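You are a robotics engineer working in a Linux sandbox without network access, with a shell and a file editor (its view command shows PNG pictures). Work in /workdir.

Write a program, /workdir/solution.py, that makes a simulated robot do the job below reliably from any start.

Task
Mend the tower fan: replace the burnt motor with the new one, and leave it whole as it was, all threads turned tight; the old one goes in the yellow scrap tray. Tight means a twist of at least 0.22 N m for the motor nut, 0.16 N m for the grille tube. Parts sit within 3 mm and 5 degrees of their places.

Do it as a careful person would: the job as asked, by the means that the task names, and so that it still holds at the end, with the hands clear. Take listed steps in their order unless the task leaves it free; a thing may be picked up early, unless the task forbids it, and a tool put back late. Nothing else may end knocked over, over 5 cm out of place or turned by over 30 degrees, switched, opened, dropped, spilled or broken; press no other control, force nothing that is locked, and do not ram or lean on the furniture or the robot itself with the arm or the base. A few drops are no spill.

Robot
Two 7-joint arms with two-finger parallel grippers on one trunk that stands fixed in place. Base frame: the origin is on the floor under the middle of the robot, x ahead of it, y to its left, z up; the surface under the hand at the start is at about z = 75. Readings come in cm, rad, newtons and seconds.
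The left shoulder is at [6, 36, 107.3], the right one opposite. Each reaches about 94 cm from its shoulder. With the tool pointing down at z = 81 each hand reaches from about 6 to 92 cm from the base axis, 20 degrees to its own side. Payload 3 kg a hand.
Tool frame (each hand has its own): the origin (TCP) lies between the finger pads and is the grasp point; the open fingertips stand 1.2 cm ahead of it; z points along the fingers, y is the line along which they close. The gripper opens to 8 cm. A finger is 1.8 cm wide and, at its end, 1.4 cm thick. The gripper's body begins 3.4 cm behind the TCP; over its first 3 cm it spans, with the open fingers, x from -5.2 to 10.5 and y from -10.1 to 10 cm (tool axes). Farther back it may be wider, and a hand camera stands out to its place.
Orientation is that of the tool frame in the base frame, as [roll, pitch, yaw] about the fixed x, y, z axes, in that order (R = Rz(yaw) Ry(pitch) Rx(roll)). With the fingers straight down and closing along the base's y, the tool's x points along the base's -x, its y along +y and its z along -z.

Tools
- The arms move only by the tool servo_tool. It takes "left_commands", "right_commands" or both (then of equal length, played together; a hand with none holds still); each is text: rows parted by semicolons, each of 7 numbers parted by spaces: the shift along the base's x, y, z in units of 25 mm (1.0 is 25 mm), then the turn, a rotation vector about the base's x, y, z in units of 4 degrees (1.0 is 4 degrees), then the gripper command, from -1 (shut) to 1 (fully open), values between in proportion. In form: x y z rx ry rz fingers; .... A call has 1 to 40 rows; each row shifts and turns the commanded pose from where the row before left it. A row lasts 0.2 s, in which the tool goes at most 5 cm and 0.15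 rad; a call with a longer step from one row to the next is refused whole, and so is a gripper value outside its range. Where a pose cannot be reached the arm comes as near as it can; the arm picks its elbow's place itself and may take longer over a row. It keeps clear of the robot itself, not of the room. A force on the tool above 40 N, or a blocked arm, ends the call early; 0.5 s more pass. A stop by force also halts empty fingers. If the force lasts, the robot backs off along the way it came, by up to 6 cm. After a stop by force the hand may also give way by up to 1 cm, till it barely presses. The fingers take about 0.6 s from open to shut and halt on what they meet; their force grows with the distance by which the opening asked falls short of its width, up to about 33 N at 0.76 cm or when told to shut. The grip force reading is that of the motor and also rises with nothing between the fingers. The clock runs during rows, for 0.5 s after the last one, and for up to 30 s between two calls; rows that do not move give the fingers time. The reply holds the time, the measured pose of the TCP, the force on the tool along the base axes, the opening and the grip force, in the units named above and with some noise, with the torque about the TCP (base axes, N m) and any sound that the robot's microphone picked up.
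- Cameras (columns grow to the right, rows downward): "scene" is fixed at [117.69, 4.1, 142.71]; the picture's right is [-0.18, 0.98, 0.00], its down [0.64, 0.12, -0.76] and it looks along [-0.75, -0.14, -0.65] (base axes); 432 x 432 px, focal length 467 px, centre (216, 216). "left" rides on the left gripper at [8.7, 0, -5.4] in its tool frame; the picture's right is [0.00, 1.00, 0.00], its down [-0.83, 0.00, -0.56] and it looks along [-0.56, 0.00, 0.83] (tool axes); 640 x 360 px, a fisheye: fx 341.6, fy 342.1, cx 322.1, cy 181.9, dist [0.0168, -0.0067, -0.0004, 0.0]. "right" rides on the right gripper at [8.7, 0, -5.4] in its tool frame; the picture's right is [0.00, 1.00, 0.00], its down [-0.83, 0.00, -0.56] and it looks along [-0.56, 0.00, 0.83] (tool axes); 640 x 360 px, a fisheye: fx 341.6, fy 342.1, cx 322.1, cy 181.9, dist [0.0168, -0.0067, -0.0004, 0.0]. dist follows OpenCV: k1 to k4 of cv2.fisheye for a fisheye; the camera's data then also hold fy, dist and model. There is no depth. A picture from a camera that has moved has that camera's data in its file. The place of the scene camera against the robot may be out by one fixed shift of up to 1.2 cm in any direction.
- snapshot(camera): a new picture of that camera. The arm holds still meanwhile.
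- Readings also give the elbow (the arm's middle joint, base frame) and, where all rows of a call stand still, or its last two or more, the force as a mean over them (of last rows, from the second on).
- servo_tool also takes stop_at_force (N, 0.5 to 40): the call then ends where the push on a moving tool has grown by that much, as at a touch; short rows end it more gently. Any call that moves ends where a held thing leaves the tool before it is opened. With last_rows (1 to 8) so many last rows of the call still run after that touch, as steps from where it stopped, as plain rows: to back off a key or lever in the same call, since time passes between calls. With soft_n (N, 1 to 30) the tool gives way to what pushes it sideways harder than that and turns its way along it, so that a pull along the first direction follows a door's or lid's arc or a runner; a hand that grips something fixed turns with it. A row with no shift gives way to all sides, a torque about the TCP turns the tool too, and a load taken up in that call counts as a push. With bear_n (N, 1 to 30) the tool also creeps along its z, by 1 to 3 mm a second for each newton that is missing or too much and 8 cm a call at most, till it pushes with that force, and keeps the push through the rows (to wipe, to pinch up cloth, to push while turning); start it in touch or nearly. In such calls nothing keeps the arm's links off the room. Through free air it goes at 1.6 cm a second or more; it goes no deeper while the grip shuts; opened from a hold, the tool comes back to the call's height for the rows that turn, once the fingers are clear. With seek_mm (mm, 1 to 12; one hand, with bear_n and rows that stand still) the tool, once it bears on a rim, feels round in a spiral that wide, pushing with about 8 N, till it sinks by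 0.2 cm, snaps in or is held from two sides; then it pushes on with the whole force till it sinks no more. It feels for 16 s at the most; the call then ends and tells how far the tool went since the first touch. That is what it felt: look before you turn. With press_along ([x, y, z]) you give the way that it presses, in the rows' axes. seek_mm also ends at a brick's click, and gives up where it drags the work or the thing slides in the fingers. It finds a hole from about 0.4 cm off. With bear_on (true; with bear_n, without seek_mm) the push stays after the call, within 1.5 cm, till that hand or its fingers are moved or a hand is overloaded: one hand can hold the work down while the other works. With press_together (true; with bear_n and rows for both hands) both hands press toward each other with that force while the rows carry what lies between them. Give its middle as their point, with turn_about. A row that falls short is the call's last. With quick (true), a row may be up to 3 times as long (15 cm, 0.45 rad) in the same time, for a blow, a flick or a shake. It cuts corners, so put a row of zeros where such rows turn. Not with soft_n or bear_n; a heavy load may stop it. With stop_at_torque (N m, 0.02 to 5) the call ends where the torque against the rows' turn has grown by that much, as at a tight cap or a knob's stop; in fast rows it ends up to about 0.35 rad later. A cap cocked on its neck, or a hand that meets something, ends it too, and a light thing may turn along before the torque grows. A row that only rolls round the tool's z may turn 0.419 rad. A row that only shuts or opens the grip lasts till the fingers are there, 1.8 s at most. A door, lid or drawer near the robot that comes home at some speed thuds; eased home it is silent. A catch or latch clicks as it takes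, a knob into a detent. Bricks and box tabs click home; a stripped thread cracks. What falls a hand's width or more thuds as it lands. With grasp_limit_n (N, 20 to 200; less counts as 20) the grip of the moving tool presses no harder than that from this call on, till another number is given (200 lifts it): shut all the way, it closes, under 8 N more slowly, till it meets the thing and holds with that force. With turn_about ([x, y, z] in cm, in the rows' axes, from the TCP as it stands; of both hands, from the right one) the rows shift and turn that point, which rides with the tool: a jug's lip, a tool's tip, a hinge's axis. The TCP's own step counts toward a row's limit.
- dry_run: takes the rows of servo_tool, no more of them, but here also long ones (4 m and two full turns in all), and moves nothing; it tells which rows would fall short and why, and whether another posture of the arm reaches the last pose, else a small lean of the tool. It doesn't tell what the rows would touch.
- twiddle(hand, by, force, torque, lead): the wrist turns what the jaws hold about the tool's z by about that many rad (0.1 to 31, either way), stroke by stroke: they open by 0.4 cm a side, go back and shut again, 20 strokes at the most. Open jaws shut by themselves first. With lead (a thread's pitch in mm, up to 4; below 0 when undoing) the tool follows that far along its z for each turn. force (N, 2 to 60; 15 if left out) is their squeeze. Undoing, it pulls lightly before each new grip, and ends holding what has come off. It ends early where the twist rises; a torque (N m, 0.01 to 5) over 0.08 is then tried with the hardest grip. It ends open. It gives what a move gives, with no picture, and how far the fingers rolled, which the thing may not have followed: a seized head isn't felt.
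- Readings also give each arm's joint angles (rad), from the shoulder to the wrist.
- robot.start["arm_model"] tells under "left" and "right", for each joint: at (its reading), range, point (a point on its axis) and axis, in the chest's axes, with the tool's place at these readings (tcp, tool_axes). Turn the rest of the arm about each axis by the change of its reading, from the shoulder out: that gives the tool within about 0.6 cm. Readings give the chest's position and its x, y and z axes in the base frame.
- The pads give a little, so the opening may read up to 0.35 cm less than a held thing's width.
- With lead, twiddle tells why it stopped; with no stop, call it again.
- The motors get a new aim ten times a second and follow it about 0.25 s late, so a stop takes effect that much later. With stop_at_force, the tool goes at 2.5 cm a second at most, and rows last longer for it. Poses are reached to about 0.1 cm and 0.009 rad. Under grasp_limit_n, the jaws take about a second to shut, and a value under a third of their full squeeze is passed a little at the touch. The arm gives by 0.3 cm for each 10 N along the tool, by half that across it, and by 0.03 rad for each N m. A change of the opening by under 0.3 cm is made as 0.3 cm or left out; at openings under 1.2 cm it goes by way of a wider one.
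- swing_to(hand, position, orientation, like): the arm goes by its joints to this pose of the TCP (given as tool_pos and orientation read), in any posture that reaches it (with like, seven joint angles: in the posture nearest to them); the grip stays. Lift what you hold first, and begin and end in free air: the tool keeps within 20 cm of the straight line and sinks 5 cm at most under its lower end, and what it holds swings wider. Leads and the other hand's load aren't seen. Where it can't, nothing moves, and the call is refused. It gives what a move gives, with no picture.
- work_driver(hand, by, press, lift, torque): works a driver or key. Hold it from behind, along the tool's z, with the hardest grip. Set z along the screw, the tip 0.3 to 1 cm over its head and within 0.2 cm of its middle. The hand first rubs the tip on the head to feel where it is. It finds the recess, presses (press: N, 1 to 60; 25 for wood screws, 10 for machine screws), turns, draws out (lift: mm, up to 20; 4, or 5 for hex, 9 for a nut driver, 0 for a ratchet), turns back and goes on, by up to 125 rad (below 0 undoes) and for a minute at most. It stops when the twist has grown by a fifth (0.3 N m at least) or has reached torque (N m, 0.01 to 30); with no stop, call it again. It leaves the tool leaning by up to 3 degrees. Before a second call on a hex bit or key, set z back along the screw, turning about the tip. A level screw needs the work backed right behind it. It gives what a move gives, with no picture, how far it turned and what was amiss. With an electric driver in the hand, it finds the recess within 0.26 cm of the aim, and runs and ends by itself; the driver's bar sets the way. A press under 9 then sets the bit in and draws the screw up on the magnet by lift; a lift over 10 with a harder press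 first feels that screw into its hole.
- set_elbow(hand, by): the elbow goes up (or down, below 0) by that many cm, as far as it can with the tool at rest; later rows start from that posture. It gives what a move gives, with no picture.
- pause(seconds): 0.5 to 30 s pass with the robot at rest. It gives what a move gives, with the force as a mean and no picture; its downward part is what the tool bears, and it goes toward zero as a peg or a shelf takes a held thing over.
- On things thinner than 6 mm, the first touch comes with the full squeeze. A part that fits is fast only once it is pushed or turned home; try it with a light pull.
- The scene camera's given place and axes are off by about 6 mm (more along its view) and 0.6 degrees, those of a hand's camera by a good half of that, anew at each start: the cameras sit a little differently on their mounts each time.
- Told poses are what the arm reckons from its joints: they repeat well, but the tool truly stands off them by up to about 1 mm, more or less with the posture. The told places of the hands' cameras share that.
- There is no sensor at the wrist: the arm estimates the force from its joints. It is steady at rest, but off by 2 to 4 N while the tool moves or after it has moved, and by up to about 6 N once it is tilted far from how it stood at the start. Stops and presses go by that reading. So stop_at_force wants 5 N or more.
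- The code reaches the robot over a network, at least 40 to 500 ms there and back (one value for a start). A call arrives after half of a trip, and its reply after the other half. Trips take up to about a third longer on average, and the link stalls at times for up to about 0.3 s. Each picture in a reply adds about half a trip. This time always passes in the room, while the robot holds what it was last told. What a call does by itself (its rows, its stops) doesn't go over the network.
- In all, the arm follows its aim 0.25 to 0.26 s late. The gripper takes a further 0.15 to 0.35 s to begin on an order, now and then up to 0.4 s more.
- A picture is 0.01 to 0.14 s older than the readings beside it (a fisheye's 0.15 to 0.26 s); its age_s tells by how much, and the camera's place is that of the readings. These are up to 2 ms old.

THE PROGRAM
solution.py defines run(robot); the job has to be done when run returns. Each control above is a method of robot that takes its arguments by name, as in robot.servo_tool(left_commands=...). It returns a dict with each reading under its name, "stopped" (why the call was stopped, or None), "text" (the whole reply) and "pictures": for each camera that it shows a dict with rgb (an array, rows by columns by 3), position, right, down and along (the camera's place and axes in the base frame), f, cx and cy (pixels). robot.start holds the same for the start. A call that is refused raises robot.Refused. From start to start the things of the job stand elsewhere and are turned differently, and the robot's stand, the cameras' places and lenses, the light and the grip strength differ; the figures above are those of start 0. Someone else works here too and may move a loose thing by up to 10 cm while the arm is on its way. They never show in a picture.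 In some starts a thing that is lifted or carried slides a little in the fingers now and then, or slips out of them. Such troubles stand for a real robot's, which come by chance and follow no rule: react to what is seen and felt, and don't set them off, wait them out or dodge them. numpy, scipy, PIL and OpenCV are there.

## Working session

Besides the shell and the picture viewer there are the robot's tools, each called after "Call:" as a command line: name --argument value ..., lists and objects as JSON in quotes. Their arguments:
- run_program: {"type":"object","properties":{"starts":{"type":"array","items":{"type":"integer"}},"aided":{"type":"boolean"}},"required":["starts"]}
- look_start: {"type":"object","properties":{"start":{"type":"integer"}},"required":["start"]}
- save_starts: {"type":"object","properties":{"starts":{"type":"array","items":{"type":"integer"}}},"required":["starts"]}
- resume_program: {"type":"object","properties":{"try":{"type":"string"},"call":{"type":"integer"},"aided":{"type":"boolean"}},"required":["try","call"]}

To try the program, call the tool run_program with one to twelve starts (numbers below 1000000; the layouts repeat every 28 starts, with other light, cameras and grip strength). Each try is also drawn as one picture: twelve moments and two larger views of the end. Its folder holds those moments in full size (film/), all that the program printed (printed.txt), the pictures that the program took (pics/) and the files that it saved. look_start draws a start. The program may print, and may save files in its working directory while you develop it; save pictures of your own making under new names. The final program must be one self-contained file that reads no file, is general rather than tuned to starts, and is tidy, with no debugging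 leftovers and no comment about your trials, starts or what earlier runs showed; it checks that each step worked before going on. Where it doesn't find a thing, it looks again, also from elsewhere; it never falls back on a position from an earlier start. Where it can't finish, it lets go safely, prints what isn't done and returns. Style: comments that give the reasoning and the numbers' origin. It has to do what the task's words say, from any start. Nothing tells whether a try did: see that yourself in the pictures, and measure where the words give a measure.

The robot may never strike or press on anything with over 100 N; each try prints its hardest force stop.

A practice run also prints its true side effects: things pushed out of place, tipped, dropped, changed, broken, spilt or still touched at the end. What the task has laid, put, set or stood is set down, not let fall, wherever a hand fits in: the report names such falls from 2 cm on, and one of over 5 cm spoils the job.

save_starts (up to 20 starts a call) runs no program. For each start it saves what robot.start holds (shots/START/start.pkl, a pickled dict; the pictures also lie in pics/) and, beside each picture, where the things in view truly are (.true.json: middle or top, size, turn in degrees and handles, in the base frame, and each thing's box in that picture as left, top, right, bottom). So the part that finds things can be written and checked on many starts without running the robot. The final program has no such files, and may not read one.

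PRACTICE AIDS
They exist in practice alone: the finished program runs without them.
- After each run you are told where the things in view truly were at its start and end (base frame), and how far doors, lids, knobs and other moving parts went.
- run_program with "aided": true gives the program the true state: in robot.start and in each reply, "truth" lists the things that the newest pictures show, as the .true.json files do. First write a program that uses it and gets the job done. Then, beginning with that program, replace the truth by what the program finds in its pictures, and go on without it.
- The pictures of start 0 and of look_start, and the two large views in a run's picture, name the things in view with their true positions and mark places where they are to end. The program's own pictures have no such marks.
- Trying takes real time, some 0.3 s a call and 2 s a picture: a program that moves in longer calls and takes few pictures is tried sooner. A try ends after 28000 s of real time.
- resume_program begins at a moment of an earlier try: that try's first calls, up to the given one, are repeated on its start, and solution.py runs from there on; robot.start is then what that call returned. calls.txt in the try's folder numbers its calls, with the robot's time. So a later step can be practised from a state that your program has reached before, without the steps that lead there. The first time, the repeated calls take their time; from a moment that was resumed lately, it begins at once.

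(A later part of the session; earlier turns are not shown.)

View /workdir/v/a.png

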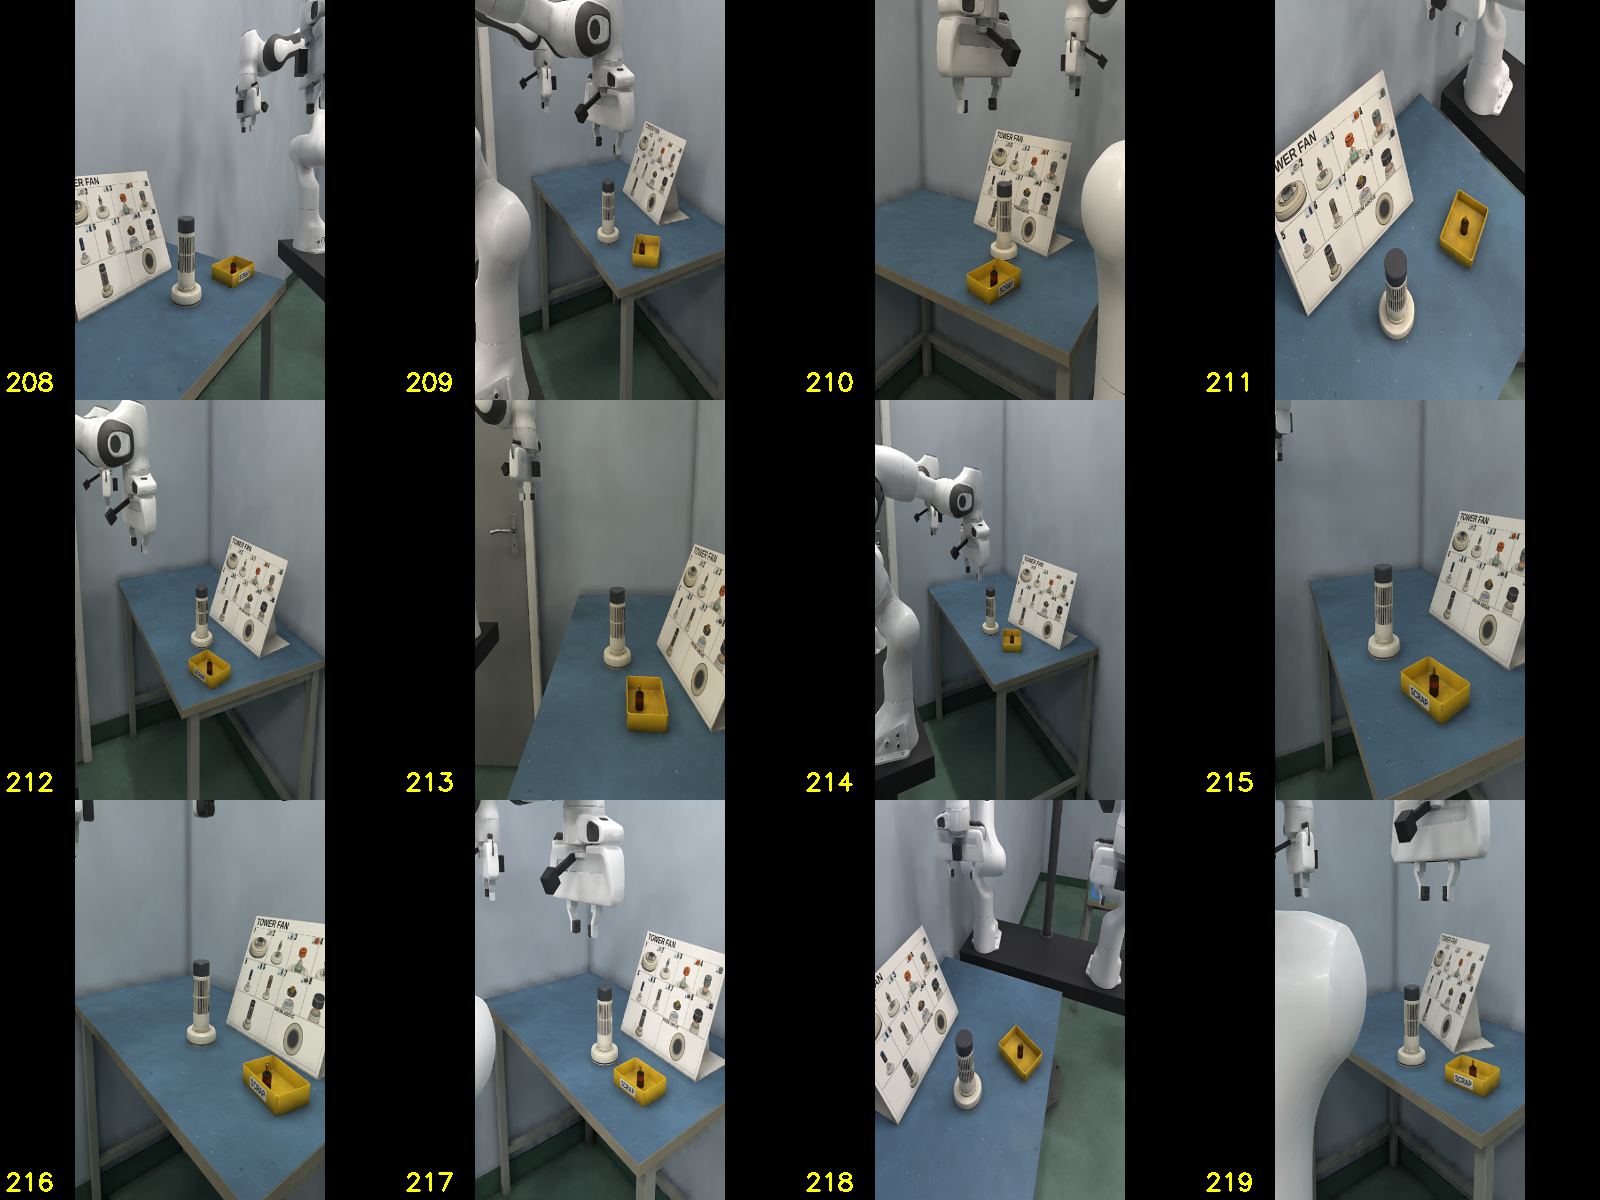

